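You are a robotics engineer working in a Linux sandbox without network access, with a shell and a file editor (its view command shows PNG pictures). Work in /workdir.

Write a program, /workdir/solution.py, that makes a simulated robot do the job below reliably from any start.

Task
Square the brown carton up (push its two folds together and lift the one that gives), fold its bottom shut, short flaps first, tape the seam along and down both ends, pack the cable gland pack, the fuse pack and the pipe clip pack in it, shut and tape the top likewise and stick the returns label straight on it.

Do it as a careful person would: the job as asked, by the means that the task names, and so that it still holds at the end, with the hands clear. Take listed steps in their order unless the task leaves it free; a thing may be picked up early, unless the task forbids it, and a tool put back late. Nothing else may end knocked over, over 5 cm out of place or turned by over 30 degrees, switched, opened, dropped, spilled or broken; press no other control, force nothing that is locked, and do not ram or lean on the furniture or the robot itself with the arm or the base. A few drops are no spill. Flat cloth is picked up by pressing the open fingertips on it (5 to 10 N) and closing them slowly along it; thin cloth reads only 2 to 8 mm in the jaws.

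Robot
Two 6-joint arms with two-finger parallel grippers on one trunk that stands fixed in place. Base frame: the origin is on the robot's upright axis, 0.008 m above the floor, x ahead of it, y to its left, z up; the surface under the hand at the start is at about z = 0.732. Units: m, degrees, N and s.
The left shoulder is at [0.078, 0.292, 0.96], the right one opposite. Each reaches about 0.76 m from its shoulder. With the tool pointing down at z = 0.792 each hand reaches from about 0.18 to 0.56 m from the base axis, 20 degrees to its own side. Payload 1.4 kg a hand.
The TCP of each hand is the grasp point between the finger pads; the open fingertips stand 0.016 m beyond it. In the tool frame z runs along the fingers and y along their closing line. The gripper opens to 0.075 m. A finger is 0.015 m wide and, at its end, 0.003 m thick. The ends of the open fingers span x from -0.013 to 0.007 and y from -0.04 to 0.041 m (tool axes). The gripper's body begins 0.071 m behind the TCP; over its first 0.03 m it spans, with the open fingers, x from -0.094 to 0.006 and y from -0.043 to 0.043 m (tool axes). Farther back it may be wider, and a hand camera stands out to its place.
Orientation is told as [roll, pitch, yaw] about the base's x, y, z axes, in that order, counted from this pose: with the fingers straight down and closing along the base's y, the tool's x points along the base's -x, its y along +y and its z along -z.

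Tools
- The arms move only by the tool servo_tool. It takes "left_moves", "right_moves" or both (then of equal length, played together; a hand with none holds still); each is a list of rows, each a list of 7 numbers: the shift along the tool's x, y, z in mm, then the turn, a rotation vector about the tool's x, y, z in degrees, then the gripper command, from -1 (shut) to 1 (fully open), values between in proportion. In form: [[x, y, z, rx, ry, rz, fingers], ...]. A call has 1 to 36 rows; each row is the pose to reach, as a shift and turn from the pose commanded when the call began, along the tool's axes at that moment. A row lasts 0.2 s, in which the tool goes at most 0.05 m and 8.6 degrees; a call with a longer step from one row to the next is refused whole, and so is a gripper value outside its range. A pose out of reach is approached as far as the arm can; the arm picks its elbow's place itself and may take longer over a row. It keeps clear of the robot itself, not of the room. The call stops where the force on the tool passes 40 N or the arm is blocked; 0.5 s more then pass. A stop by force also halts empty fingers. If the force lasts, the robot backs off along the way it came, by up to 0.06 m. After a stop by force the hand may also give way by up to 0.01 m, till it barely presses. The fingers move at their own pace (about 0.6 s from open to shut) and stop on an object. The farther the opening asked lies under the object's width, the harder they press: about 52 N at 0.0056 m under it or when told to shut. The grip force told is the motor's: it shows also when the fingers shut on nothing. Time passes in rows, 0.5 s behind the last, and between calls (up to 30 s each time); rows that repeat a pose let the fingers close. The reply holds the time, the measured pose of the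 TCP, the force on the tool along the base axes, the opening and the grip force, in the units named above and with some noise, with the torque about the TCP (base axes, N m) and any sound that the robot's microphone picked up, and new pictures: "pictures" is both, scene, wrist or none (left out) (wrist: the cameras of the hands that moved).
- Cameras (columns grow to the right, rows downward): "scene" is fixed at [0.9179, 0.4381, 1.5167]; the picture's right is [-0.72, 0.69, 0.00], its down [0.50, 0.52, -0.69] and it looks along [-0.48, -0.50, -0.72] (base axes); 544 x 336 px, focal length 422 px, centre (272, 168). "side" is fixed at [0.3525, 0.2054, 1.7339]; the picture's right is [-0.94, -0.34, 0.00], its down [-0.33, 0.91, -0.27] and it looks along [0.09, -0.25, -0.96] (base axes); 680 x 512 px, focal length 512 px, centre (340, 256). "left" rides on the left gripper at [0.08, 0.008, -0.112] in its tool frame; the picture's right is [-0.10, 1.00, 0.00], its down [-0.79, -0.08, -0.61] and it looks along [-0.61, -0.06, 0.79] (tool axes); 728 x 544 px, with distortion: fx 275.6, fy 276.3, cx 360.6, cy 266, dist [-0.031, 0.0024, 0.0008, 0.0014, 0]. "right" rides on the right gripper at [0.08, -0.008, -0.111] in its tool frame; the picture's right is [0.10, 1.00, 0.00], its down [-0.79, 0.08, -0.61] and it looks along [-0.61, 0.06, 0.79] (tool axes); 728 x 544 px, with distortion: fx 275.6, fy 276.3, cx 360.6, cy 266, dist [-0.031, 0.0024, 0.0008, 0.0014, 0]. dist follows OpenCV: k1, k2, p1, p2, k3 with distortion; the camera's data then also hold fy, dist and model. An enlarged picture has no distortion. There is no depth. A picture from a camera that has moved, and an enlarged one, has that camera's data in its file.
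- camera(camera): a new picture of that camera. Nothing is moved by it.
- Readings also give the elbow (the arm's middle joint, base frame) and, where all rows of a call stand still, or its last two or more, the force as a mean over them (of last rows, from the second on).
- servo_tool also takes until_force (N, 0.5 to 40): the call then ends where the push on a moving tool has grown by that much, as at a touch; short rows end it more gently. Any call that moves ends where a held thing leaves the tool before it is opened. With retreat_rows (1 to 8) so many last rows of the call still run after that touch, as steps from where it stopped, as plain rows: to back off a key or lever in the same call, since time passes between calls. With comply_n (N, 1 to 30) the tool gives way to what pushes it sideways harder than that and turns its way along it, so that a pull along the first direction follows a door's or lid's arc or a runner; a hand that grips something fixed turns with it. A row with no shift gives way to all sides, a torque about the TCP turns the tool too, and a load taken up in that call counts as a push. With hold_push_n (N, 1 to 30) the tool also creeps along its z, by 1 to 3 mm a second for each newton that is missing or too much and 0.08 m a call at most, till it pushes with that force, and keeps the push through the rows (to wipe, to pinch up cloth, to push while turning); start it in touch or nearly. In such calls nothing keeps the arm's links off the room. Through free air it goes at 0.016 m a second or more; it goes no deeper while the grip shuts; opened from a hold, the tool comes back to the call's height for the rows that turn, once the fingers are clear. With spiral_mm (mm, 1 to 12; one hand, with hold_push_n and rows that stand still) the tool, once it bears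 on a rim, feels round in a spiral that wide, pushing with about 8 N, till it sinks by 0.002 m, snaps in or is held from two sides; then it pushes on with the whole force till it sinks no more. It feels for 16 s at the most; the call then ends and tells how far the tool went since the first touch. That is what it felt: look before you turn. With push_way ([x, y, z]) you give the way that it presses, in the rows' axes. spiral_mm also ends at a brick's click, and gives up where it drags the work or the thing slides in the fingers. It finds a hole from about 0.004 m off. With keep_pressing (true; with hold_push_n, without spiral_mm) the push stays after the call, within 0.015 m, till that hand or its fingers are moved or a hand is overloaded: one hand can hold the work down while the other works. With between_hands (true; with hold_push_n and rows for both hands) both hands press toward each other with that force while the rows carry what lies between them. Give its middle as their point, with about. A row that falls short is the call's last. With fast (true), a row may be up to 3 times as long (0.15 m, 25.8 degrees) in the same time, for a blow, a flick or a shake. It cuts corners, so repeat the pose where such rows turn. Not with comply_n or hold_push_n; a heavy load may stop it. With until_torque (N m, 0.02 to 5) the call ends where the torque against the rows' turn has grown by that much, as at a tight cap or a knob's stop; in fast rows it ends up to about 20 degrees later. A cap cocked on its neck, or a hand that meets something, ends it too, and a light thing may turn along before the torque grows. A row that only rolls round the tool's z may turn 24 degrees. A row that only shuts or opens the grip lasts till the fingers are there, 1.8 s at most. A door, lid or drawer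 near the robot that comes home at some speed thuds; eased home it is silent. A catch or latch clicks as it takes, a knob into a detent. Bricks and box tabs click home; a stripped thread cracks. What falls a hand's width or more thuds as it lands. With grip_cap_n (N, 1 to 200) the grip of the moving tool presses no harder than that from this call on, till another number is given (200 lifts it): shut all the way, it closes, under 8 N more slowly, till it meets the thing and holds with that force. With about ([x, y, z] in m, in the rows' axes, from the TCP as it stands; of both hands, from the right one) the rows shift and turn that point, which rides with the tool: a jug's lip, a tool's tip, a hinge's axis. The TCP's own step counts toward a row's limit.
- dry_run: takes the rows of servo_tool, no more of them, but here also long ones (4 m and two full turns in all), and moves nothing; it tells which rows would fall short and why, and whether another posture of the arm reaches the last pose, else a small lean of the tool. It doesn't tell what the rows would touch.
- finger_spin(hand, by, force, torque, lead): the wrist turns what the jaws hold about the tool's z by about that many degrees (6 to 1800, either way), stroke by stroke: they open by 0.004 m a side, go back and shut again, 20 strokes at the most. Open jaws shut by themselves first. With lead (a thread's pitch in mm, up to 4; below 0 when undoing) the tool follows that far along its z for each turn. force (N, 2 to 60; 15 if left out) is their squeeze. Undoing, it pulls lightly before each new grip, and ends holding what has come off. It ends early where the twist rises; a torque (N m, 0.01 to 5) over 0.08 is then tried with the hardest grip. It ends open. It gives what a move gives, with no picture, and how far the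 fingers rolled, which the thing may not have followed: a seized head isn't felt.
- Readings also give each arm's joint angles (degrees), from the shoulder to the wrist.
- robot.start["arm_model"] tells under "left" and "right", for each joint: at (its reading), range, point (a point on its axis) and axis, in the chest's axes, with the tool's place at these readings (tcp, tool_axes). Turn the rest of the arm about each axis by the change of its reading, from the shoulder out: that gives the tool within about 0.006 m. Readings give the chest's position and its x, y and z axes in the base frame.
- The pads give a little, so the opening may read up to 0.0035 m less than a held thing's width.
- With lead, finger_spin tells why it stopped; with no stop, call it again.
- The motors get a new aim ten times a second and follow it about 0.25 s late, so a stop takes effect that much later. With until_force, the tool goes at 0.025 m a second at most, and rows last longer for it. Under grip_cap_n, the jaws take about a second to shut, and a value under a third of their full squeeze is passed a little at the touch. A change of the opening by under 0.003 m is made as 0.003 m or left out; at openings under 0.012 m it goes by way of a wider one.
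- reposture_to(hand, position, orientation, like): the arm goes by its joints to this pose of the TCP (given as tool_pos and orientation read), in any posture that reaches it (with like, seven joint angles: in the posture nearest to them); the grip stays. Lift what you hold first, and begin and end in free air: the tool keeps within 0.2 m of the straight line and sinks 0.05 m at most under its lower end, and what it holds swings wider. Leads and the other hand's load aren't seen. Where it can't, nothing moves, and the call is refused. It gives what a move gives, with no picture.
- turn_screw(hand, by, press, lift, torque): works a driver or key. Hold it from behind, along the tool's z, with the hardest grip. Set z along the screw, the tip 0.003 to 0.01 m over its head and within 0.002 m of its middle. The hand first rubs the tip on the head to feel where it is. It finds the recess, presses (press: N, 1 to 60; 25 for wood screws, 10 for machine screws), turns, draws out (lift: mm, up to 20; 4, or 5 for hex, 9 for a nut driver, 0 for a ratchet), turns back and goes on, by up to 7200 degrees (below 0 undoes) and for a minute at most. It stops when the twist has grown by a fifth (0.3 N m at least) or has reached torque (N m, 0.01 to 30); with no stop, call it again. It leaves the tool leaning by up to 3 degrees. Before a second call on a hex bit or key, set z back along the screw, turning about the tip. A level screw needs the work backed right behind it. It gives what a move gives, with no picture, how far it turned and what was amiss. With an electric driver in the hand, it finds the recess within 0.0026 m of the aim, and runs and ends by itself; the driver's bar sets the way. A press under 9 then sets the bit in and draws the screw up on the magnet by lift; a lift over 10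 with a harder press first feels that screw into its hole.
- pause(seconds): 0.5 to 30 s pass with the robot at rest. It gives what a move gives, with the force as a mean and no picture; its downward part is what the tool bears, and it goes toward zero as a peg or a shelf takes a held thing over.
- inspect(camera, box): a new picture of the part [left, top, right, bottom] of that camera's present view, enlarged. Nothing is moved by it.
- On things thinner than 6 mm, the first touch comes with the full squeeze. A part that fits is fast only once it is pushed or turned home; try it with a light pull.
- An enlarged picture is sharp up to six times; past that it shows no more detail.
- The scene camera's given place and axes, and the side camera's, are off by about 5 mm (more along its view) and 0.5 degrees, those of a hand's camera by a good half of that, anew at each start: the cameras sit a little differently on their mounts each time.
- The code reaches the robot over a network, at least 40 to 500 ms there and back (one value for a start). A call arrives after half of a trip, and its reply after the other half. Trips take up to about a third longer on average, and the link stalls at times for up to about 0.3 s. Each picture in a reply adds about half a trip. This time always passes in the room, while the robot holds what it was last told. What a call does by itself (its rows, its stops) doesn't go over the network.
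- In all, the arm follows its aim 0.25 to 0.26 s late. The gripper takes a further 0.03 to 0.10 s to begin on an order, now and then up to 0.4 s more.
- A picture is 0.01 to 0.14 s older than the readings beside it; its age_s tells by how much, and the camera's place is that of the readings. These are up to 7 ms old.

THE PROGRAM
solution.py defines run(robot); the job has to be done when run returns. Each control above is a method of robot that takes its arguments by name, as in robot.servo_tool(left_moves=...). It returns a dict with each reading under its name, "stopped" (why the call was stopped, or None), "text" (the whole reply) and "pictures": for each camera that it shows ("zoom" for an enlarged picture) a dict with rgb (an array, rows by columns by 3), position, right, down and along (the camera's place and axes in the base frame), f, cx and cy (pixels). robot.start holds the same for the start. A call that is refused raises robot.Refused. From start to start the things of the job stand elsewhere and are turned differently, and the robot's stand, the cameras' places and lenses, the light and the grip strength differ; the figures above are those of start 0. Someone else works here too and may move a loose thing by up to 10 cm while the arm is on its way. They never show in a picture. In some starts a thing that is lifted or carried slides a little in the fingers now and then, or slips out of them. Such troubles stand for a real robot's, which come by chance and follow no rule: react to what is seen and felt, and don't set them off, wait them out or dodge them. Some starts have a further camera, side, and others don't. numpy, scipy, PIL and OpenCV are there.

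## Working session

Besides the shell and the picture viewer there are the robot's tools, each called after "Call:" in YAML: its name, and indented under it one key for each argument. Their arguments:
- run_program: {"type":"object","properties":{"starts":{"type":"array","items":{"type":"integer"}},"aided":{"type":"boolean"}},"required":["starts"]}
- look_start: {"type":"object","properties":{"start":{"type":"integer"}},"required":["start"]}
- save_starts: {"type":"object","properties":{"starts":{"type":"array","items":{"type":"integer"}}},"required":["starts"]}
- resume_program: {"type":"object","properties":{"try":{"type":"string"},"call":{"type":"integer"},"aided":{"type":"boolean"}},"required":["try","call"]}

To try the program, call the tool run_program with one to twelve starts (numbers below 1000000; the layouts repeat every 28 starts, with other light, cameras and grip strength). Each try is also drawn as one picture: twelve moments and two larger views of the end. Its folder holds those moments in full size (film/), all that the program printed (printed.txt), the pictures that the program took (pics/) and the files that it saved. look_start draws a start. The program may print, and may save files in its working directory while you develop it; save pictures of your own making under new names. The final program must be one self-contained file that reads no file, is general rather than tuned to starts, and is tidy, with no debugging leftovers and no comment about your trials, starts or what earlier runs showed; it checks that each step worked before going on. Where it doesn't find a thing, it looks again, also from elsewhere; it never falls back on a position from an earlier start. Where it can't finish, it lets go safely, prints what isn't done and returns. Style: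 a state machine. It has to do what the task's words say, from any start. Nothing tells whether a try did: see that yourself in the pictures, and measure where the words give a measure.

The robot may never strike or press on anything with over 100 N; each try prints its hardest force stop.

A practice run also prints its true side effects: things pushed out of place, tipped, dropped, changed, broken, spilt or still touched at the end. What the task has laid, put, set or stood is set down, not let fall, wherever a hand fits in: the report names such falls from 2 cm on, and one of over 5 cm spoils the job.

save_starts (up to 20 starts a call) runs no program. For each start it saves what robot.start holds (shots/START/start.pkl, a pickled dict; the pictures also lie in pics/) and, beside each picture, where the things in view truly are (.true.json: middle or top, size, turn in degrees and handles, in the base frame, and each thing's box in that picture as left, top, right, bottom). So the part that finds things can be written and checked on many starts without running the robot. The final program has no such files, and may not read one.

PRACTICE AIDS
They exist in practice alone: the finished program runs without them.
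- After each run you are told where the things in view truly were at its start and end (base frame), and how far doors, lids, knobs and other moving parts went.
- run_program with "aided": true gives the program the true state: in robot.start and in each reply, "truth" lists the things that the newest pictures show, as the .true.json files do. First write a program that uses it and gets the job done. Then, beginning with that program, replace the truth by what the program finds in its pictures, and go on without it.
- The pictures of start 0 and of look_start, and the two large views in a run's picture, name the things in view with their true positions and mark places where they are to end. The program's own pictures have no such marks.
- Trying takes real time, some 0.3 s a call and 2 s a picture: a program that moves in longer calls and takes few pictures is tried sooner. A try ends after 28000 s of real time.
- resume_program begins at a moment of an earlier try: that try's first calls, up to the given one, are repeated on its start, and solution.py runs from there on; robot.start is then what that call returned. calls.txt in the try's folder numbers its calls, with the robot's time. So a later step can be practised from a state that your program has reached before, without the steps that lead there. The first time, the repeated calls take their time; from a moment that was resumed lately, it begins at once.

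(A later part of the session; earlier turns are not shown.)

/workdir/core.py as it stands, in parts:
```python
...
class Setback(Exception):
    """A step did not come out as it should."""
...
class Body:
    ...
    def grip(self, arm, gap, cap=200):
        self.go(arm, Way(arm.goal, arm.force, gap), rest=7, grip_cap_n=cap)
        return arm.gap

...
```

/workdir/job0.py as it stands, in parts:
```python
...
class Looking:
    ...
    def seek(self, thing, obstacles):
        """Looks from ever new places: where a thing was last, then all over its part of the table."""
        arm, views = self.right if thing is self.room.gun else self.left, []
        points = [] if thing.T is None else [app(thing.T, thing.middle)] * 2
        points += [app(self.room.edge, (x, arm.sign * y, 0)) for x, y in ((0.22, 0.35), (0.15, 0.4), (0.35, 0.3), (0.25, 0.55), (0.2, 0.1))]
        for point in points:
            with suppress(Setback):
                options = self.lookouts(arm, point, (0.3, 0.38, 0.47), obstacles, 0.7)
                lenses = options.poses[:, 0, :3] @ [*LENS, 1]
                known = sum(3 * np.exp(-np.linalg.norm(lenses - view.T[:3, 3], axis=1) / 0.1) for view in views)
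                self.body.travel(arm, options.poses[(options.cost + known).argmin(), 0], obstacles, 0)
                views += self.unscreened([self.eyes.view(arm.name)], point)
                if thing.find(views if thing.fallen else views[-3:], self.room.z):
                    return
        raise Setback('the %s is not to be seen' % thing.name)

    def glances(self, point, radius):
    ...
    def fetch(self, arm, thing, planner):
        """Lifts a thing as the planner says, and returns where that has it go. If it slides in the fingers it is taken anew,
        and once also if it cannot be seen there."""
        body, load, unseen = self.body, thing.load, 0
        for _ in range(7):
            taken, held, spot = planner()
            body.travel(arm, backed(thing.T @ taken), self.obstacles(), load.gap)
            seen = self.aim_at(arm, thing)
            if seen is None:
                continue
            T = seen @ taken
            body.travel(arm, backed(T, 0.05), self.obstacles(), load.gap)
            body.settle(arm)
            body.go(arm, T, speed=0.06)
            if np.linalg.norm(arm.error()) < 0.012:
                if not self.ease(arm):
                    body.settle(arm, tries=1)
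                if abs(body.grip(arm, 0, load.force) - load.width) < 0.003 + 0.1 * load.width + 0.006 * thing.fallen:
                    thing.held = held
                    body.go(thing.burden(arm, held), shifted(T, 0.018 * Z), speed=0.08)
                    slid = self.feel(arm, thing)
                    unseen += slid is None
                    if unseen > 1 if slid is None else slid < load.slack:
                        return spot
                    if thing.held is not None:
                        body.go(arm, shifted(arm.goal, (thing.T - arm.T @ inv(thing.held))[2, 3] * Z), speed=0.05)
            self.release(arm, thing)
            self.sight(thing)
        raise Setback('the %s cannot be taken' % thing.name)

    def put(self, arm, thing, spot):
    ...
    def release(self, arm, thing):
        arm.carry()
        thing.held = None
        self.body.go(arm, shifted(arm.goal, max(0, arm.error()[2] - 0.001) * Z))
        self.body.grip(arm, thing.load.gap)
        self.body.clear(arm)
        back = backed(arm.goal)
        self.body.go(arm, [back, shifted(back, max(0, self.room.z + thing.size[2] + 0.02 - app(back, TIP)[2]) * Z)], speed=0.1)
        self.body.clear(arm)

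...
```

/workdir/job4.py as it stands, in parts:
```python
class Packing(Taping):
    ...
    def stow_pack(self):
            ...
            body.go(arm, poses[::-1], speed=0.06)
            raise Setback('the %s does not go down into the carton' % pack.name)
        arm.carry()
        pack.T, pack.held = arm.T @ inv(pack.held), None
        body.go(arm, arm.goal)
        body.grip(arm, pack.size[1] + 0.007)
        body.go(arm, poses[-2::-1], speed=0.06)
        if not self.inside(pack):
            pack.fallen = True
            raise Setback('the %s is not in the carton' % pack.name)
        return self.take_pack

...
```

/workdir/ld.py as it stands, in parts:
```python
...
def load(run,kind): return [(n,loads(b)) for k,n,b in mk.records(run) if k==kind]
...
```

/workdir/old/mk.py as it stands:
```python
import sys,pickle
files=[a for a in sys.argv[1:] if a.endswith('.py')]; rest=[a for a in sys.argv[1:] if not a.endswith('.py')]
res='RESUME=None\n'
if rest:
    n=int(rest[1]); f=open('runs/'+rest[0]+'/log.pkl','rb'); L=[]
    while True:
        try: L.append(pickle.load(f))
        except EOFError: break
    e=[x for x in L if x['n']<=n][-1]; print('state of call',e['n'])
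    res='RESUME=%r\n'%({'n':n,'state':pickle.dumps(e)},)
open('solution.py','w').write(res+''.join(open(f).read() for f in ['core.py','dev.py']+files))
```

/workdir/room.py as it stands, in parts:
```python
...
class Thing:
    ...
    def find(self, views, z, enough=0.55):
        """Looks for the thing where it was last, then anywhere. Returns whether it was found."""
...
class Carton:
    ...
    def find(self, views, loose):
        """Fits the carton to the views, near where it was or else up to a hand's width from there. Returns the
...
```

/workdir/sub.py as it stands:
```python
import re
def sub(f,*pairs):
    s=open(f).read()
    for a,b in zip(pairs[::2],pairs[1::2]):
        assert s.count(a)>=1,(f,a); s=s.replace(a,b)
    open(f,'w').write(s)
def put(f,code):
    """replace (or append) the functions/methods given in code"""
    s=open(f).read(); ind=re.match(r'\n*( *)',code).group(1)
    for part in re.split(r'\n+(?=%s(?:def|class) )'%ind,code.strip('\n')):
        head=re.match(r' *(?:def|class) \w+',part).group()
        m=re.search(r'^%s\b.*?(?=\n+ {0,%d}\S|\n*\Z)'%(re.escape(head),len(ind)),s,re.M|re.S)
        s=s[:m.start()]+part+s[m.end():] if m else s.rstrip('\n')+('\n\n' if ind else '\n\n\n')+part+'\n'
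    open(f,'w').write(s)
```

```bash
cd /workdir && cat room.py
```

```text
# ---------------------------------------------------------------- the things on the table

def disc(radius, middle):
    return np.array([(radius * cos(a), radius * sin(a), 0) for a in range(0, 360, 18)]) + middle


class Thing:
    """Something that stands on the table: the pieces of it that show a colour, the box that encloses it,
    and the stretch of table and the turns in which it is looked for."""

    def __init__(self, name, colour, pieces, size, middle, region, yaws, load=None):
        self.name, self.colour, self.pieces, self.region, self.yaws = name, colour, pieces, region, yaws
        self.size, self.middle, self.load = np.array(size), np.array([*middle, size[2] / 2]), load
        self.T = self.held = self.holder = None
        self.fallen = False

    def burden(self, arm, held):
        """Tells an arm that it holds the thing, with the tool at this pose in the thing's frame."""
        H, load, self.holder = inv(held), self.load, arm.name
        arm.carry(load.weight, app(H, load.middle), app(H, load.contact), np.column_stack([app(H, load.balls[:, :3]), load.balls[:, 3]]))
        return arm

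    def find_hold(self, view, tool, held):
        """Between the jaws the thing can have slid. Returns the tool's pose in its frame, or None if it is not made out.
        Nothing can be told while its main piece is hidden by the hand or right under the lens."""
        def shape(x):
            return [app(tool @ inv(held @ pose(x[:3], rot(Z, x[3]))), piece) for piece in self.pieces]

        if self.fallen or (app(inv(held), self.pieces[0].mean(0))[::2] < [-0.05, -0.025]).any():
            return held
        x, share = max((fit([view], shape, self.colour, (along, 0, out, 0), (0.02, 0.004, 0.02, 3), (0.016, 0.008, 0.004, 0.003))
                        for along, out in ((0, 0), (0.02, 0), (-0.02, 0), (0, -0.02))), key=lambda found: found[1])
        return held @ pose(x[:3] * [1, 0, 1]) if share > 0.5 else None

    def block(self, T=None):
        return Block(self.T if T is None else T, self.size, self.middle)

    def refine(self, views, z, guess, play=0.003):
        """Fits the thing to the views, with some play in its height. That counts in full only if more than one piece is seen."""
        x, share = fit(views, lambda x: [app(place(x, x[3]), piece) for piece in self.pieces], self.colour, [*guess, z], (0.02, 0.02, 10, play))
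        T = place(x, x[3])
        seen = sorted(sum(len(view.edges([app(T, piece)], self.colour, 0.004)[0]) for view in views) for piece in self.pieces)
        return share * min(1, seen[-2:][0] / 15), T

    def candidates(self, views, z, region):
        corners = np.concatenate(self.pieces)
        extent = np.sqrt(np.ptp(corners[:, 0]) * np.ptp(corners[:, 1]))
        step = 0.02 if extent > 0.2 else 0.008
        spots = patches(views, self.colour, *region, z + min(0.08, 0.9 * corners[:, 2].max()), extent)
        radius = 5 * step + np.linalg.norm(self.middle[:2]) * 1.5
        return sorted((search(views, self.pieces, self.colour, np.array([*spot[:2], z]), radius, step, self.yaws)
                       for spot in spots), key=lambda found: -found[0])

    def find(self, views, z, enough=0.55):
        """Looks for the thing where it was last, then anywhere. Returns whether it was found."""
        if self.fallen:
            return (len(views) > 2 and self.find_fallen(views, z, self.postures())
                    or len(views) > 4 and self.find_fallen(views, z, self.propped()))
        tries = []
        if self.T is not None:
            tries.append(self.refine(views, z, spot_of(self.T)))
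        if not tries or tries[0][0] < 0.8:
            tries += [self.refine(views, z, x) for _, x in self.candidates(views, z, self.region)[:1]]
        share, T = max(tries, key=lambda found: found[0], default=(0, None))
        if share > enough:
            self.T = pose((*T[:2, 3], z), T[:3, :3])
        return share > enough

    def postures(self):
        """The ways in which the thing can rest on the table."""
        return [pose(-(self.pieces[0] @ R[2]).min() * Z, R) for R in (rot(X, 0), rot(X, 90), rot(Y, 90))]

    def propped(self):
        """The rarer ways in which it can lean on something."""
        return []

    def agreement(self, views, T):
        """How well whatever else shows of the thing suits a pose. Unless it lies as it did, it is found by its last piece alone."""
        return 1

    def find_fallen(self, views, z, postures):
        found = []
        for posture in postures:
            part, pieces = copy(self), self.pieces if posture[2, 2] > 0.5 else self.pieces[-1:]
            posture = shifted(posture, app(posture, pieces[0].mean(0)) * [-1, -1, 0])
            part.pieces, part.yaws = [app(posture, piece) for piece in pieces], range(0, 180 * len(pieces), 10)
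            for (_, x), turn in product(part.candidates(views, z, WHOLE_TABLE), (0, 180)):
                share, T = part.refine(views, z, x + turn * Z, 0.005)
                T = place(spot_of(T), z) @ posture
                found.append((share * self.agreement(views, T) * (0.7 + 0.3 * len(pieces)), T))
        score, T = max(found, key=lambda one: one[0], default=(0, None))
        if score > 0.4:
            self.T = T
        return score > 0.4


def ajar(corner):
    """The pieces of the carton as it opens, in the frame of the flat one."""
    return carton_pieces(pose((0.075 * (cos(corner) - 1), 0, BOARD + 0.075 * sin(corner)), rot(X, 90)), corner=corner)


class Blank(Thing):
    """The carton before it is squared. An attempt at that may leave it ajar."""
    corner = FLAT

    def gauge(self, views):
        def shape(x):
            return [app(place(x, self.T[2, 3]), piece) for piece in ajar(x[3])]

        x, share = max((fit(views, shape, self.colour, [*spot_of(self.T), corner], (0.02, 0.02, 10, 15), (0.03, 0.015, 0.006, 0.004))
                        for corner in (FLAT, 25, 50, 80)), key=lambda found: found[1])
        if share > 0.55:
            self.T, self.corner = place(x, self.T[2, 3]), FLAT if x[3] < 8 else x[3]
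            self.pieces, self.size[2] = ajar(self.corner), 2 * BOARD + WIDTH * sin(self.corner)
            self.middle[2] = self.size[2] / 2


def on_edge(turn, height=0.061):
    return pose(height * Z, rot(X, -90) @ rot(Z, turn))


class Gun(Thing):
    """The tape gun also rests on its hub, or on edge in three ways. Its roll and hub tell these apart."""

    def postures(self):
        return [pose(), pose(0.047 * Z, rot(X, 180)), on_edge(-22), on_edge(51, 0.059), on_edge(187, 0.053)]

    def propped(self):
        return [on_edge(turn) for turn in range(-15, 45, 4)]

    def agreement(self, views, T):
        hits = []
        for view in views:
            facing = unit(app(inv(T), view.T[:3, 3]))[2]
            brown, seen = view.read('brown', app(T, ROLL[None, (facing > -0.25) | (ROLL[:, 1] > 0.025)]))
            blue, shows = view.read('blue', app(T, (HUB[None] + HUB.mean(0)) / 2))
            hits += [*brown[seen], *np.abs(blue - (facing < 0))[shows & (abs(facing) > 0.25)]]
        return sum(hits) / (len(hits) + 1)


LEFT_PART, MIDDLE_PART = ((0.05, -0.3), (0.9, 0.7)), ((0.2, -0.45), (0.72, 0.25))
RIGHT_PART, BACK_PART = ((-0.05, -0.85), (0.85, -0.1)), ((0.4, -0.6), (1.0, 0.45))
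WHOLE_TABLE = (0, -0.85), (0.9, 0.7)
TABLE, LABEL_HEIGHT = 1.38, 0.0755
HUB, HANDLE = disc(0.0365, (-0.001, 0.009, 0.054)), cuboid((0.126, 0.02, 0.029), (-0.125, -0.02, 0.03))
ROLL = disc(0.046, (0, 0.009, 0.029))
SLANT = pose(R=rot(X, -29.5))
TAPE_STRIPS = [(out, np.linspace(0.114 * out - 0.041 * Z, 0.114 * out - 0.017 * Z, 6)) for out in (X, -X)]
TAPE_STRIPS.append((-Z, np.linspace((-0.09, 0, -0.054), (0.09, 0, -0.054), 12)))
ROLLER = np.array([0.105, -0.0555, 0.029])

# What matters in carrying a thing: its weight and middle, its working point, balls that enclose it, its width
# between the jaws, how wide they open and how hard they grip for it, and how far it may lie off in them.
Load = namedtuple('Load', 'weight middle contact balls width gap force slack')
GUN = Load(4.3, [0, -0.01, 0.029], ROLLER,
           np.array([(0.03 * cos(a), 0.009 + 0.03 * sin(a), 0.029, 0.031) for a in range(0, 360, 60)]
                    + [(0.07, -0.04, 0.029, 0.028), (0.092, -0.05, 0.015, 0.016), (0.092, -0.05, 0.043, 0.016)]
                    + [(x, -0.02, 0.029, 0.018) for x in (-0.08, -0.11, -0.14, -0.17)]), 0.022, 0.05, 200, 0.009)


def pack_load(size):
    radius = size[2] / 2
    balls = [(x, y, radius, radius) for x in np.linspace(-1, 1, 4) * (size[0] / 2 - 0.7 * radius)
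             for y in np.array([-1, 1]) * (size[1] / 2 - 0.7 * radius)]
    return Load(1.0, radius * Z, radius * Z, np.array(balls), size[1], OPEN, 25, 0.012)


class Room:
    """The table and what stands on it."""

    def __init__(self):
        self.z, self.edge = 0.74, None
        self.flat = Blank('carton', 'brown', ajar(FLAT), (0.37, 0.25, 0.013), (0, 0), MIDDLE_PART, range(-180, 0, 10))
        self.gun = Gun('tape gun', 'blue', [HUB, HANDLE], (0.307, 0.125, 0.058), (-0.038, -0.003),
                       RIGHT_PART, range(-90, 91, 9), GUN)
        self.label = Thing('returns label', 'white', [cuboid((0.076, 0.114, 0.0002), (0, 0, LABEL_HEIGHT))],
                           (0.12, 0.118, 0.075), (0, 0.026), LEFT_PART, range(-180, 0, 10))
        self.leaflet = Thing('leaflet', 'white', [app(SLANT, cuboid((0.42, 0.002, 0.303), (0, 0, 0.1515)))],
                             (0.42, 0.193, 0.265), (0, 0.0965), BACK_PART, range(-160, -39, 5))
        self.packs = [Thing(name, colour, [cuboid(size, (0, 0, size[2] / 2))], size, (0, 0), LEFT_PART, range(0, 180, 12), pack_load(size))
                      for name, colour, size in (('cable gland pack', 'yellow', (0.1, 0.054, 0.04)),
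                                                 ('pipe clip pack', 'red', (0.095, 0.05, 0.038)),
                                                 ('fuse pack', 'green', (0.078, 0.054, 0.02)))]

    def around(self, *without):
        """What the arms have to keep clear of, apart from the carton."""
        blocks = [Block(pose((0.5, 0, self.z - 0.1)), (2, 3, 0.2)),
                  Block(self.leaflet.T @ SLANT, (0.42, 0.1, 0.31), (0, 0.05, 0.155))]
        if self.label not in without:
            blocks.append(Block(self.label.T, (0.076, 0.114, 0.002), (0, 0, LABEL_HEIGHT)))
        loose = [thing for thing in [self.gun] + self.packs if thing not in without and thing.T is not None and thing.held is None]
        return blocks + [thing.block() for thing in [self.label] + loose]

    def find_edge(self, views):
        """Finds the table's front edge and its left end, as a frame midway on that edge whose x points onto the table."""
        spots = grid((0, -0.7), (1.4, 1.0), 0.005, self.z)
        light, seen = np.moveaxis([view.read('light', spots) for view in views], 1, 0)
        light = np.ma.median(np.ma.masked_array(light, seen == 0), 0).filled(np.nan).astype(np.float32)
        for thing in (self.flat, self.leaflet):
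            light[thing.block().distance(spots) < 0.01] = np.nan

        def darkening(T, low, high):
            lines = grid(low, high, 0.005, 0)
            outer, inner = (sample(light, (app(T, lines + d * X) - spots[0, 0]) / 0.005, np.nan) for d in (-0.01, 0.01))
            score = np.nansum(np.clip(outer - inner, -0.04, 0.04), 0)
            return score.max(), T @ pose(lines[0, score.argmax(), 0] * X)

        front = max((darkening(pose(self.flat.T[:3, 3], rot(Z, heading(self.leaflet.T[:, 1]) + turn)), (-0.3, -0.4), (-0.09, 0.6))
                     for turn in range(-22, 23)), key=lambda found: found[0])[1]
        corner = darkening(front @ pose(R=rot(Z, -90)), (-0.8, 0.05), (-0.62, 0.65))[1]
        self.edge = corner @ pose(TABLE / 2 * X, rot(Z, 90))

    def inset(self, points):
        """How far points are from the table's front edge and ends."""
        x, y, _ = np.moveaxis(app(inv(self.edge), points), -1, 0)
        return np.minimum(x, TABLE / 2 - np.abs(y))


class Carton:
    """The opened carton: its frame, the angle at its corners and the angles of its upper and lower flaps. From
    being lifted until it is seen again, there are other poses in which it may have come to rest. Likewise its
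    flaps may have sprung up after a setback."""

    def __init__(self, B, corner=90.0, upper=OPENED, lower=OPENED):
        self.B, self.corner, self.upper, self.lower = B, corner, upper, lower
        self.others, self.sprung = [], False

    def pieces(self):
        return carton_pieces(self.B, self.upper, self.lower, self.corner)

    def ends(self):
        """How far down and up it extends in its own frame."""
        return [sign * (0.0525 + 0.074 * max(0, cos(min(angles)))) for sign, angles in ((-1, self.lower), (1, self.upper))]

    def with_flaps(self, angles):
        """The angles of the upper flaps, with some of them changed."""
        return [angles.get(side, angle) for side, angle in enumerate(self.upper)]

    def upper_end(self):
        return 'top' if self.lower == SHUT else 'bottom'

    def squeeze(self):
        """The force with which it is held between two hands: less while it is an open tube."""
        return 10 if self.lower == SHUT else 7

    def at(self, B):
        return Carton(B, self.corner, self.upper, self.lower)

    def postures(self, T):
        """The four ways in which it can rest at a place of the table with its seam level."""
        corners = cuboid((0, 0.158, np.ptp(self.ends())))
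        return [T @ pose(-(corners @ R[2]).min() * Z, R) @ pose(-np.mean(self.ends()) * Z) for R in (rot(X, 90 * k) for k in range(4))]

    def lags(self, views, pivot):
        """Whether it is seen to hang far short of its pose, turned about an axle along its seam."""
        def shape(x):
            return self.at(self.B @ pose(pivot, rot(X, x[2])) @ pose(np.r_[0, x[:2]] - pivot)).pieces()

        fits = [fit(views, shape, 'brown', [0, 0, lag], [0.015, 0.015, 15], (0.024, 0.012, 0.006)) for lag in (0, 25, 50, 75)]
        x, share = max(fits, key=lambda found: found[1] - 5 * np.hypot(*found[0][:2]))
        return x[2] > 35 and share > 0.3

    def agreement(self, views):
        """How well the bottom's tape shows where it should. The outline alone is much the same either way up."""
        contrasts = []
        for view, (out, strip) in product(views, TAPE_STRIPS):
            if self.lower == SHUT and unit(app(inv(self.B), view.T[:3, 3]) - strip.mean(0)) @ out > 0.25:
                orange, seen = view.read('orange', app(self.B, [strip + y * Y for y in (-0.048, 0, 0.048)]))
                contrasts += list((orange[1] - orange[::2].max(0))[seen.all(0)])
        return max(0, sum(contrasts)) / (len(contrasts) + 6)

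    def blocks(self):
        """One block round the carton and its flaps."""
        foot, top = self.ends()
        top = max(top, 0.115 * self.sprung)
        return [Block(self.B, (0.228 + WIDTH * abs(cos(self.corner)), 0.008 + WIDTH * sin(self.corner), top - foot), (top + foot) / 2 * Z)]

    def find(self, views, loose):
        """Fits the carton to the views, near where it was or else up to a hand's width from there. Returns the
        share of its outline that agrees, or 0 if that is too small."""
        loose = list(loose)

        def state(x):
            upper = np.array(self.upper, float)
            upper[loose] = x[4:]
            return pose((*x[:2], self.B[2, 3]), rot(Z, x[2]) @ self.B[:3, :3]), upper, self.lower, x[3]

        def refined(x):
            return fit(views, lambda x: carton_pieces(*state(x)), 'brown', [*x, self.corner, *np.array(self.upper)[loose]],
                       [0.02, 0.02, 10, 6] + [12] * len(loose), (0.024, 0.012, 0.006, 0.004))

        x, share = refined([*self.B[:2, 3], 0])
        if share < 0.75:
            pieces = [piece - self.B[:3, 3] for piece in self.pieces()]
            other = refined(search(views, pieces, 'brown', self.B[:3, 3], 0.12, 0.015, range(-35, 36, 7))[1])
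            x, share = max((x, share), other, key=lambda found: found[1])
        if share > 0.55:
            self.B, self.upper, _, self.corner = state(x)
        return share * (share > 0.55)


# ---------------------------------------------------------------- calibration

def nudge(x):
    return pose(x[:3], Rotation.from_rotvec(x[3:], degrees=True).as_matrix())


Shot = namedtuple('Shot', 'camera tool view')


def calibrate(shots, pieces, guess):
    """Finds the errors of the arms and of the camera mounts under which all shots show the flat carton in
    one place. Returns them with that place (x, y, yaw, z), and corrects the shots' views."""
    signs, cameras = {'left': 1, 'right': -1}, sorted({shot.camera for shot in shots})
    spread = np.array([1, 1, 1, 2, 2, 2, 0.004, 0.004, 0.004] * 2 + [0.003, 0.003, 0.004, 0.4, 0.4, 0.4] * len(cameras)
                      + [0.05, 0.05, 10, 0.01])
    x = start = np.r_[np.zeros(len(spread) - 4), guess]
    seats = np.array([inv(shot.tool) @ shot.view.T for shot in shots])
    taken = {name: [shot.camera == name for shot in shots] for name in signs}
    joints = {name: ik(signs[name], np.array([shot.tool for shot in shots])[taken[name]])[0] for name in signs}

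    def unpack(x):
        errors = {name: (v[:6], v[6:]) for name, v in zip(signs, x[:18].reshape(2, 9))}
        mounts = {camera: nudge(v) for camera, v in zip(cameras, x[18:-4].reshape(-1, 6))}
        tools = np.tile(pose(), (len(shots), 1, 1))
        for name, (offset, shift) in errors.items():
            tools[taken[name]] = pose(shift) @ fk(signs[name], joints[name] + offset)[0]
        poses = tools @ seats @ [mounts[shot.camera] for shot in shots]
        return errors, mounts, poses, app(place(x[-4:], x[-1]), pieces)

    def match(view, placed, reaches):
        def shape(v):
            return app(view.T @ nudge(v) @ inv(view.T), placed)

        v, share = fit([view], shape, 'brown', np.zeros(6), [0.02] * 3 + [6] * 3, reaches)
        rays, ends, _ = view.edges(shape(v), 'brown', 0.004)
        good = (np.abs(misses(view.T, np.concatenate(shape(v)), rays, ends)) < 0.002) & (share > 0.6)
        return rays[good], ends[good]

    def off(x):
        poses, placed = unpack(x)[2:]
        return np.concatenate([misses(T, np.concatenate(placed), *seen) for T, seen in zip(poses, found)])

    for reaches in ((0.04, 0.02, 0.008, 0.004), (0.01, 0.004)):
        found = [match(shot.view, unpack(x)[3], reaches) for shot in shots]
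        x = least_squares(lambda x: np.r_[np.arcsinh(off(x) / 0.005), (x - start) / spread], x, x_scale=spread, max_nfev=15).x
        for shot, T in zip(shots, unpack(x)[2]):
            shot.view.T = T
    if np.mean([len(rays) > 0 for rays, _ in found]) < 0.75 or np.percentile(np.abs(off(x)), 90) > 0.004:
        raise Setback('the pictures do not agree on where the carton lies')
    return *unpack(x)[:2], x[-4:]
```

```bash
cd /workdir && W=200 S='s/wall [0-9]* //; s/ # .*//' ./lg 185_496 362 445 " settle " | head -70; cat step4.py
```

```text
~ 362 carton 0.834575260804769 4 tape 0.00 441,-85,794 y-45.9 c93 0,0,0,0
~ 362 carton 0.834575260804769 4 tape 0.00 441,-85,794 y-45.9 c93 0,0,0,0
~ 362 carton 0.0 4 tape 0.00 489,-39,820 y-56.2 c92 0,0,0,0
= 362 stand 741s bbf=90 fbf=90 lbf=90 @449,-86,792 y-46 t90
= 362 take_pack 741s bbf=90 fbf=90 lbf=90 @449,-86,792 y-46 t90
~ 366 carton 0.8432835820895522 4 tape 0.00 441,-85,794 y-45.9 c93 0,0,0,0
  367 travel l 227,305,806 e 1,1,-1 F -0,-0,-2 g 75
  369 travel l 218,297,796 e -1,0,-1 F -1,-1,-4 g 75
  370 fetch l 215,270,759 e 0,2,3 F -1,-6,-12 g 74
  371 ease l 212,269,760 e -2,1,1 F -1,-3,-5 g 75
  372 grip l 212,267,763 e -3,-1,4 F -1,-2,-5 g 59
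  373 fetch l 204,293,779 e -2,-1,1 F 0,-0,1 g 56
~ 374 hold ('-5,0,-12', '0,0,0', '200,290,767') ('217,293,770', 8)
  375 fetch l 205,290,759 e 2,-0,0 F -1,-1,-5 g 56
  376 release l 217,267,767 e 2,-0,-0 F -0,-2,-4 g 56
  377 grip l 217,267,767 e 2,-0,-0 F -0,-1,-3 g 75
  378 release l 219,302,818 e -1,-0,2 F 0,1,2 g 75
~ 381 cable gland pack True 3 share 0.67 ('209,294', 113) ('221,293,760', 112.0)
  382 travel l 228,304,807 e 3,1,-0 F 0,-0,-0 g 75
  384 travel l 216,296,796 e -2,1,-2 F -1,-2,-4 g 75
  388 fetch l 214,267,759 e 1,1,1 F -1,-4,-8 g 75
  389 grip l 214,266,758 e 1,-1,1 F -1,-2,-6 g 61
  390 fetch l 205,291,782 e 0,-2,3 F 0,0,0 g 54
~ 391 hold ('-5,0,-13', '0,0,0', '201,288,769') ('217,290,772', 15)
  392 fetch l 201,288,759 e -0,-2,2 F -1,-1,-6 g 54
  393 release l 213,265,769 e -0,-2,1 F -0,-1,-3 g 54
  394 grip l 214,265,769 e 0,-2,1 F -0,-1,-3 g 74
  395 release l 219,300,818 e -0,-1,1 F 1,2,4 g 74
~ 398 cable gland pack True 3 share 0.65 ('204,291', 112) ('215,290,760', 111.0)
  399 travel l 218,300,805 e -1,1,-2 F -0,-1,-2 g 74
  401 travel l 211,291,794 e -1,1,-2 F -1,-2,-4 g 74
!SHORT 404 left  row 5 (row 5: the arm would meet the robot's body; short by 0.008 m and 0.0 degrees)
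!SETBACK 405 an arm has fallen short ['take_pack:2576', 'fetch:1962', 'go:452', 'move:399', 'play:2878', 'play:441']
take_pack: an arm has fallen short
  406 come_away l 207,266,762 e -0,0,0 F -0,-0,-1 g 74 | r 299,-343,1023 e -4,0,1 F 0,-0,-1 g 0
  407 travel r 303,-300,1023 e -4,-0,1 F 0,-0,-1 g 0
  408 retrace l 207,266,762 e -0,0,0 F -0,-0,-1 g 74
  409 retrace l 213,291,798 e 0,1,1 F 0,1,2 g 74
  410 retrace l 213,291,798 e 0,0,1 F 0,1,2 g 74
  411 retrace l 213,291,798 e 0,0,1 F 0,1,2 g 74
  412 travel l 304,301,1024 e -4,1,2 F 0,-0,2 g 0
= 412 take_pack 798s bbf=90 @449,-86,792 y-46 t90
~ 416 carton 0.8218085106382979 4 tape 0.26 440,-84,794 y-46.1 c93 0,0,0,0
  417 travel l 219,299,805 e -0,-0,-2 F 0,-0,0 g 75
  419 travel l 213,291,794 e 0,1,-3 F -0,-1,-2 g 75
!SHORT 423 left  row 5 (row 5: the arm would meet the robot's body; short by 0.011 m and 0.0 degrees)
!SETBACK 424 an arm has fallen short ['take_pack:2576', 'fetch:1962', 'go:452', 'move:399', 'play:2878', 'play:441']
take_pack: an arm has fallen short
  425 come_away l 206,269,765 e -0,0,0 F -0,-1,-1 g 75 | r 303,-300,1023 e -4,-0,1 F 0,-0,-1 g 0
  426 travel r 303,-300,1023 e -4,-0,1 F 0,-0,-1 g 0
  427 retrace l 206,269,765 e -0,0,0 F -0,-1,-1 g 75
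  428 retrace l 213,291,798 e 1,0,1 F 0,1,2 g 75
  429 travel l 306,301,1022 e -1,1,0 F -1,-0,3 g 0
= 429 take_pack 813s bbf=90 rbf=90 @449,-86,792 y-46 t90
~ 433 carton 0.796271637816245 4 tape 0.26 440,-84,794 y-46.1 c93 0,0,0,0
  434 travel l 218,299,805 e -1,-0,-2 F 0,-0,-0 g 75
  436 travel l 213,291,797 e -0,0,-1 F -1,-2,-5 g 75
  437 fetch l 208,265,759 e 1,2,2 F -1,-5,-10 g 75
  438 ease l 206,263,761 e -2,1,1 F -0,-2,-3 g 75
  439 grip l 206,261,763 e -2,-1,4 F -0,-2,-5 g 59
  440 fetch l 199,288,782 e -1,-1,4 F 0,-0,-1 g 57
~ 441 hold ('-5,0,-10', '0,0,0', '195,286,772') ('213,289,773', 7)
= 441 stow_pack 828s bbf=90 lbf=90 @449,-86,792 y-46 t90
  442 travel r 300,-258,1023 e -4,-1,1 F 0,-0,-1 g 0
  443 travel l 491,-110,989 e -0,2,1 F 0,-0,0 g 57
~ 444 hold ('0,0,1', '0,0,0', '491,-110,989') ('494,-108,988', 44)


# ---------------------------------------------------------------- turning the carton over and packing it

PIVOT, FLOOR = (0, 0.04, 0.007), -0.045
Berth = namedtuple('Berth', 'across lean height')
BERTHS = {'cable gland pack': Berth(0.039, 20, 0), 'pipe clip pack': Berth(-0.034, -10, 0), 'fuse pack': Berth(0.004, 0, 0.039)}


def on_its_side(room, work):
    """Where the carton lies when it is half turned over: as far in from the table's edge as room and reach allow."""
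    spots = work @ [pose((0, y, 0.079), rot(Z, -12) @ rot(X, 90)) for y in np.arange(0.03, 0.085, 0.01)]
    free = spacing(spots, cuboid((0.228, 0.158, 0.108)), [room.leaflet.block(), room.label.block()])
    cost = np.exp((0.21 - room.inset(spots[:, :3, 3])) / 0.04) + np.exp((0.08 - free) / 0.015) + np.exp((spots[:, 0, 3] - 0.54) / 0.01)
    return spots[cost.argmin()]


def packing_holds(pack):
    return pack_holds(pack, (-50, -40, -30), pack.size[0] / 2 - 0.022)


def way_in(B, pack, held):
    """Poses of the tool from above the open carton down to a pack's berth. The hand only just fits in: it goes
    down midway between the end walls, and leans to lay the pack to one side."""
    across, lean, height = BERTHS[pack.name]
    facing, tilt = rot(Z, heading(-held[:, 0])), np.degrees(np.arccos(-held[2, 2]))
    corners = cuboid(pack.size, pack.middle)
    outline = np.vstack([corners, app(held, [(-0.096, 0, -0.05), (0.099, 0, -0.134)])])

    def tool(least_tilt, up):
        R = rot(X, lean) @ rot(Y, min(0, tilt - least_tilt)) @ facing
        along = outline @ R[0]
        return pose((0.002 - (along.max() + along.min()) / 2, across - min(up, 0.045) * sin(lean),
                     FLOOR + height + up - (corners @ R[2]).min()), R) @ held

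    return B @ [tool(60, 0.19 - height), tool(53, 0.11 - height), tool(42, 0.045), tool(40, 0)]


def plan_packing(arm, room, pack, carton):
    holds, around = packing_holds(pack), room.around(*room.packs)
    ways = [way_in(carton.B, pack, held) for held in holds.held]
    cost = Options(arm, ways, [around] * 4, pack.size[1], holds.cost + 6 * (holds.held[:, 2, 2] + cos(45)) ** 2).rating
    cost = rate_holds(arm, pack.T @ holds.taken, room.around(pack) + carton.blocks(), OPEN, cost)
    if cost.min() > 6:
        raise Setback('the %s lies awkwardly' % pack.name)
    return holds.taken[cost.argmin()], holds.held[cost.argmin()], None
```

```bash
cd /workdir && python3 - <<'E'
from sub import *
sub('job0.py',
"""                if thing.find(views if thing.fallen else views[-3:], self.room.z):
                    return
        raise Setback('the %s is not to be seen' % thing.name)
""",
"""                if thing.find(views if thing.fallen else views[-3:], self.room.z):
                    return
        raise thing.trouble('is not to be seen')
""",
"""        raise Setback('the %s cannot be taken' % thing.name)
""","""        raise thing.trouble('cannot be taken')
""",
"self.body.grip(arm, thing.load.gap)","self.body.grip(arm, thing.load.gap, thing.load.force)")
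sub('job4.py',"""            pack.fallen = True
            raise Setback('the %s is not in the carton' % pack.name)
""","""            raise pack.trouble('is not in the carton')
""")
sub('room.py',"""    def burden(self, arm, held):
""","""    def trouble(self, what):
        \"\"\"The setback for a thing that is not as expected. If it is one that gets carried, it may have fallen over.\"\"\"
        self.fallen = self.load is not None and self.T is not None
        return Setback('the %s %s' % (self.name, what))

    def burden(self, arm, held):
""")
E
python3 mk.py until=fold_short_flaps 185_start486 take_pack#2
```

```text
resume 185_start486 469
```

Call:
resume_program:
  try: "185_start486"
  call: 469
  aided: true

```text
start 486: the program ran to its end; ended at 823 s after 88 calls; force stops 0; side effects: none; picture: runs/186_start486/film.png
truly, at the start (base frame, m): brown carton middle [0.598, -0.156, 0.744], turned -86.0 degrees; cable gland pack middle [0.486, 0.054, 0.762], turned 113.0 degrees; brown carton inside top [0.553, -0.159, 0.821], turned -86.0 degrees; fuse pack middle [0.607, 0.082, 0.752], turned 115.0 degrees; pipe clip pack middle [0.553, 0.281, 0.761], turned 142.0 degrees; returns label middle [0.719, 0.063, 0.817], turned -72.0 degrees; brown carton left bottom flap middle [0.511, -0.127, 0.75], turned to 0.0 degrees (shut 90.0, open 0.0); brown carton front bottom flap middle [0.509, -0.162, 0.744], turned to 0.0 degrees (shut 90.0, open 0.0); brown carton back bottom flap middle [0.519, -0.312, 0.753], turned to 0.0 degrees (shut 90.0, open 0.0); brown carton left wall middle [0.595, -0.121, 0.75], turned to 2.0 degrees (shut 90.0, open 0.0); brown carton right bottom flap middle [0.526, -0.347, 0.747], turned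 to -0.0 degrees (shut 90.0, open 0.0); brown carton back wall middle [0.608, -0.306, 0.753], turned to 178.0 degrees (shut 90.0, open 0.0); brown carton left top flap middle [0.68, -0.116, 0.75], turned to 0.0 degrees (shut 90.0, open 0.0)
truly, at the end (base frame, m): brown carton middle [0.553, -0.026, 0.795], turned -41.0 degrees; cable gland pack middle [0.571, -0.086, 0.769], turned 137.0 degrees; brown carton inside top [0.503, -0.084, 0.75], turned -41.0 degrees; fuse pack middle [0.553, -0.125, 0.799], turned 140.0 degrees; pipe clip pack middle [0.535, -0.147, 0.768], turned 142.0 degrees; returns label middle [0.719, 0.062, 0.817], turned -71.0 degrees; brown carton back top flap middle [0.458, -0.146, 0.883], turned to 0.2 degrees (shut 90.0, open 0.0); brown carton right top flap middle [0.591, -0.159, 0.88], turned to -0.0 degrees (shut 90.0, open 0.0); brown carton front top flap middle [0.554, -0.025, 0.883], turned to -1.4 degrees (shut 90.0, open 0.0); brown carton back wall middle [0.458, -0.147, 0.795], turned to 92.6 degrees (shut 90.0, open 0.0); brown carton left top flap middle [0.421, -0.014, 0.88], turned to -0.0 degrees (shut 90.0, open 0.0); brown carton right wall middle [0.591, -0.159, 0.795], turned to 87.4 degrees (shut 90.0, open 0.0); brown carton back bottom flap middle [0.483, -0.118, 0.744], turned to 90.2 degrees (shut 90.0, open 0.0); brown carton right bottom flap middle [0.561, -0.135, 0.748], turned to 89.9 degrees (shut 90.0, open 0.0); brown carton left wall middle [0.421, -0.014, 0.795], turned to 87.4 degrees (shut 90.0, open 0.0); brown carton front bottom flap middle [0.528, -0.055, 0.744], turned to 90.2 degrees (shut 90.0, open 0.0)
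truly, parts that move: brown carton left bottom flap turns from 90 (shut) to 0 (open) degrees: 0 at the start, 0 to 122.2 on the way, 89.9 at the end; brown carton front bottom flap turns from 90 (shut) to 0 (open) degrees: 0 at the start, 0 to 90.3 on the way, 90.2 at the end; brown carton back bottom flap turns from 90 (shut) to 0 (open) degrees: 0 at the start, -7.2 to 90.3 on the way, 90.2 at the end; brown carton left wall turns from 90 (shut) to 0 (open) degrees: 2 at the start, 2 to 135 on the way, 87.4 at the end; brown carton right bottom flap turns from 90 (shut) to 0 (open) degrees: -0 at the start, -0 to 114.8 on the way, 89.9 at the end; brown carton back wall turns from 90 (shut) to 0 (open) degrees: 178 at the start, 45 to 178 on the way, 92.6 at the end; brown carton left top flap turns from 90 (shut) to 0 (open) degrees: 0 at the start, 0 to 0 on the way, -0 at the end; brown carton front top flap turns from 90 (shut) to 0 (open) degrees: 0 at the start, -7.1 to 10.4 on the way, -1.4 at the end
```

```bash
cd /workdir && W=200 S='s/wall [0-9]* //; s/ # .*//' ./lg 186_486 0 30 " settle " | head -40
```

```text
(no output)
```

```bash
cd /workdir && W=200 S='s/wall [0-9]* //; s/ # .*//' ./lg 186_486 0 510 " settle " | head -44
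```

```text
= 469 take_pack 698s fbf=90 lbf=90 rbf=90 @507,-84,795 y-41 t90
~ 472 carton 0.7457212713936431 3 tape 0.00 504,-84,794 y-41.5 c92 0,0,0,0
  473 travel l 618,138,794 e -0,2,-0 F 3,-1,-3 g 75
~ 478 pipe clip pack False 4 share 0.32 False ('641,130,792', 141.0)
  479 travel l 551,165,882 e -2,-1,-2 F -1,1,2 g 35
~ 480 pipe clip pack True 1 share 0.60 ('649,126', 149) ('641,130,792', 141.0)
  481 travel l 638,135,789 e -0,3,1 F 3,-1,-4 g 75
  485 fetch l 671,113,756 e 0,1,-0 F 2,-1,-3 g 75
  486 grip l 671,113,756 e 0,1,-0 F 2,-1,-2 g 47
  487 fetch l 650,126,776 e 1,0,-3 F -1,0,2 g 47
~ 488 hold ('13,0,2', '0,0,0', '656,122,787') ('644,133,806', 57)
  489 fetch l 661,121,777 e 6,-0,13 F 4,-2,-4 g 47
  490 release l 671,114,757 e 0,1,-3 F -2,0,2 g 47
  491 grip l 671,114,757 e 0,2,-3 F -2,0,1 g 75
  492 release l 627,135,794 e -4,-1,-6 F -2,1,3 g 75
~ 496 pipe clip pack False 4 share 0.32 False ('644,133,792', 150.0)
  497 travel l 563,164,881 e -2,-1,-3 F -1,1,3 g 35
~ 498 pipe clip pack True 1 share 0.48 ('653,127', 153) ('644,133,792', 150.0)
  499 travel l 632,131,794 e -0,1,0 F 2,-1,-2 g 75
  501 travel l 637,127,797 e -2,3,-1 F 1,-1,-1 g 75
  504 fetch l 674,106,768 e 0,0,2 F 2,-1,-3 g 75
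  505 grip l 673,104,768 e -1,-2,2 F 2,-1,-3 g 46
  506 fetch l 650,118,785 e -3,-2,-4 F -2,1,3 g 46
~ 507 hold ('-3,0,10', '0,0,0', '642,123,789') ('635,130,805', 54)
= 507 stow_pack 751s bbf=90 fbf=90 rbf=90 @507,-84,795 y-41 t90
  508 travel r 301,-258,1023 e -2,-1,1 F 0,-0,-1 g 0
  509 travel l 524,-134,975 e -1,-0,5 F -0,-0,-1 g 46
~ 510 hold ('-3,-0,-9', '0,0,0', '528,-139,968') ('519,-122,988', 66)
```

```bash
cd /workdir && python3 mk.py
```

```text
(no output)
```

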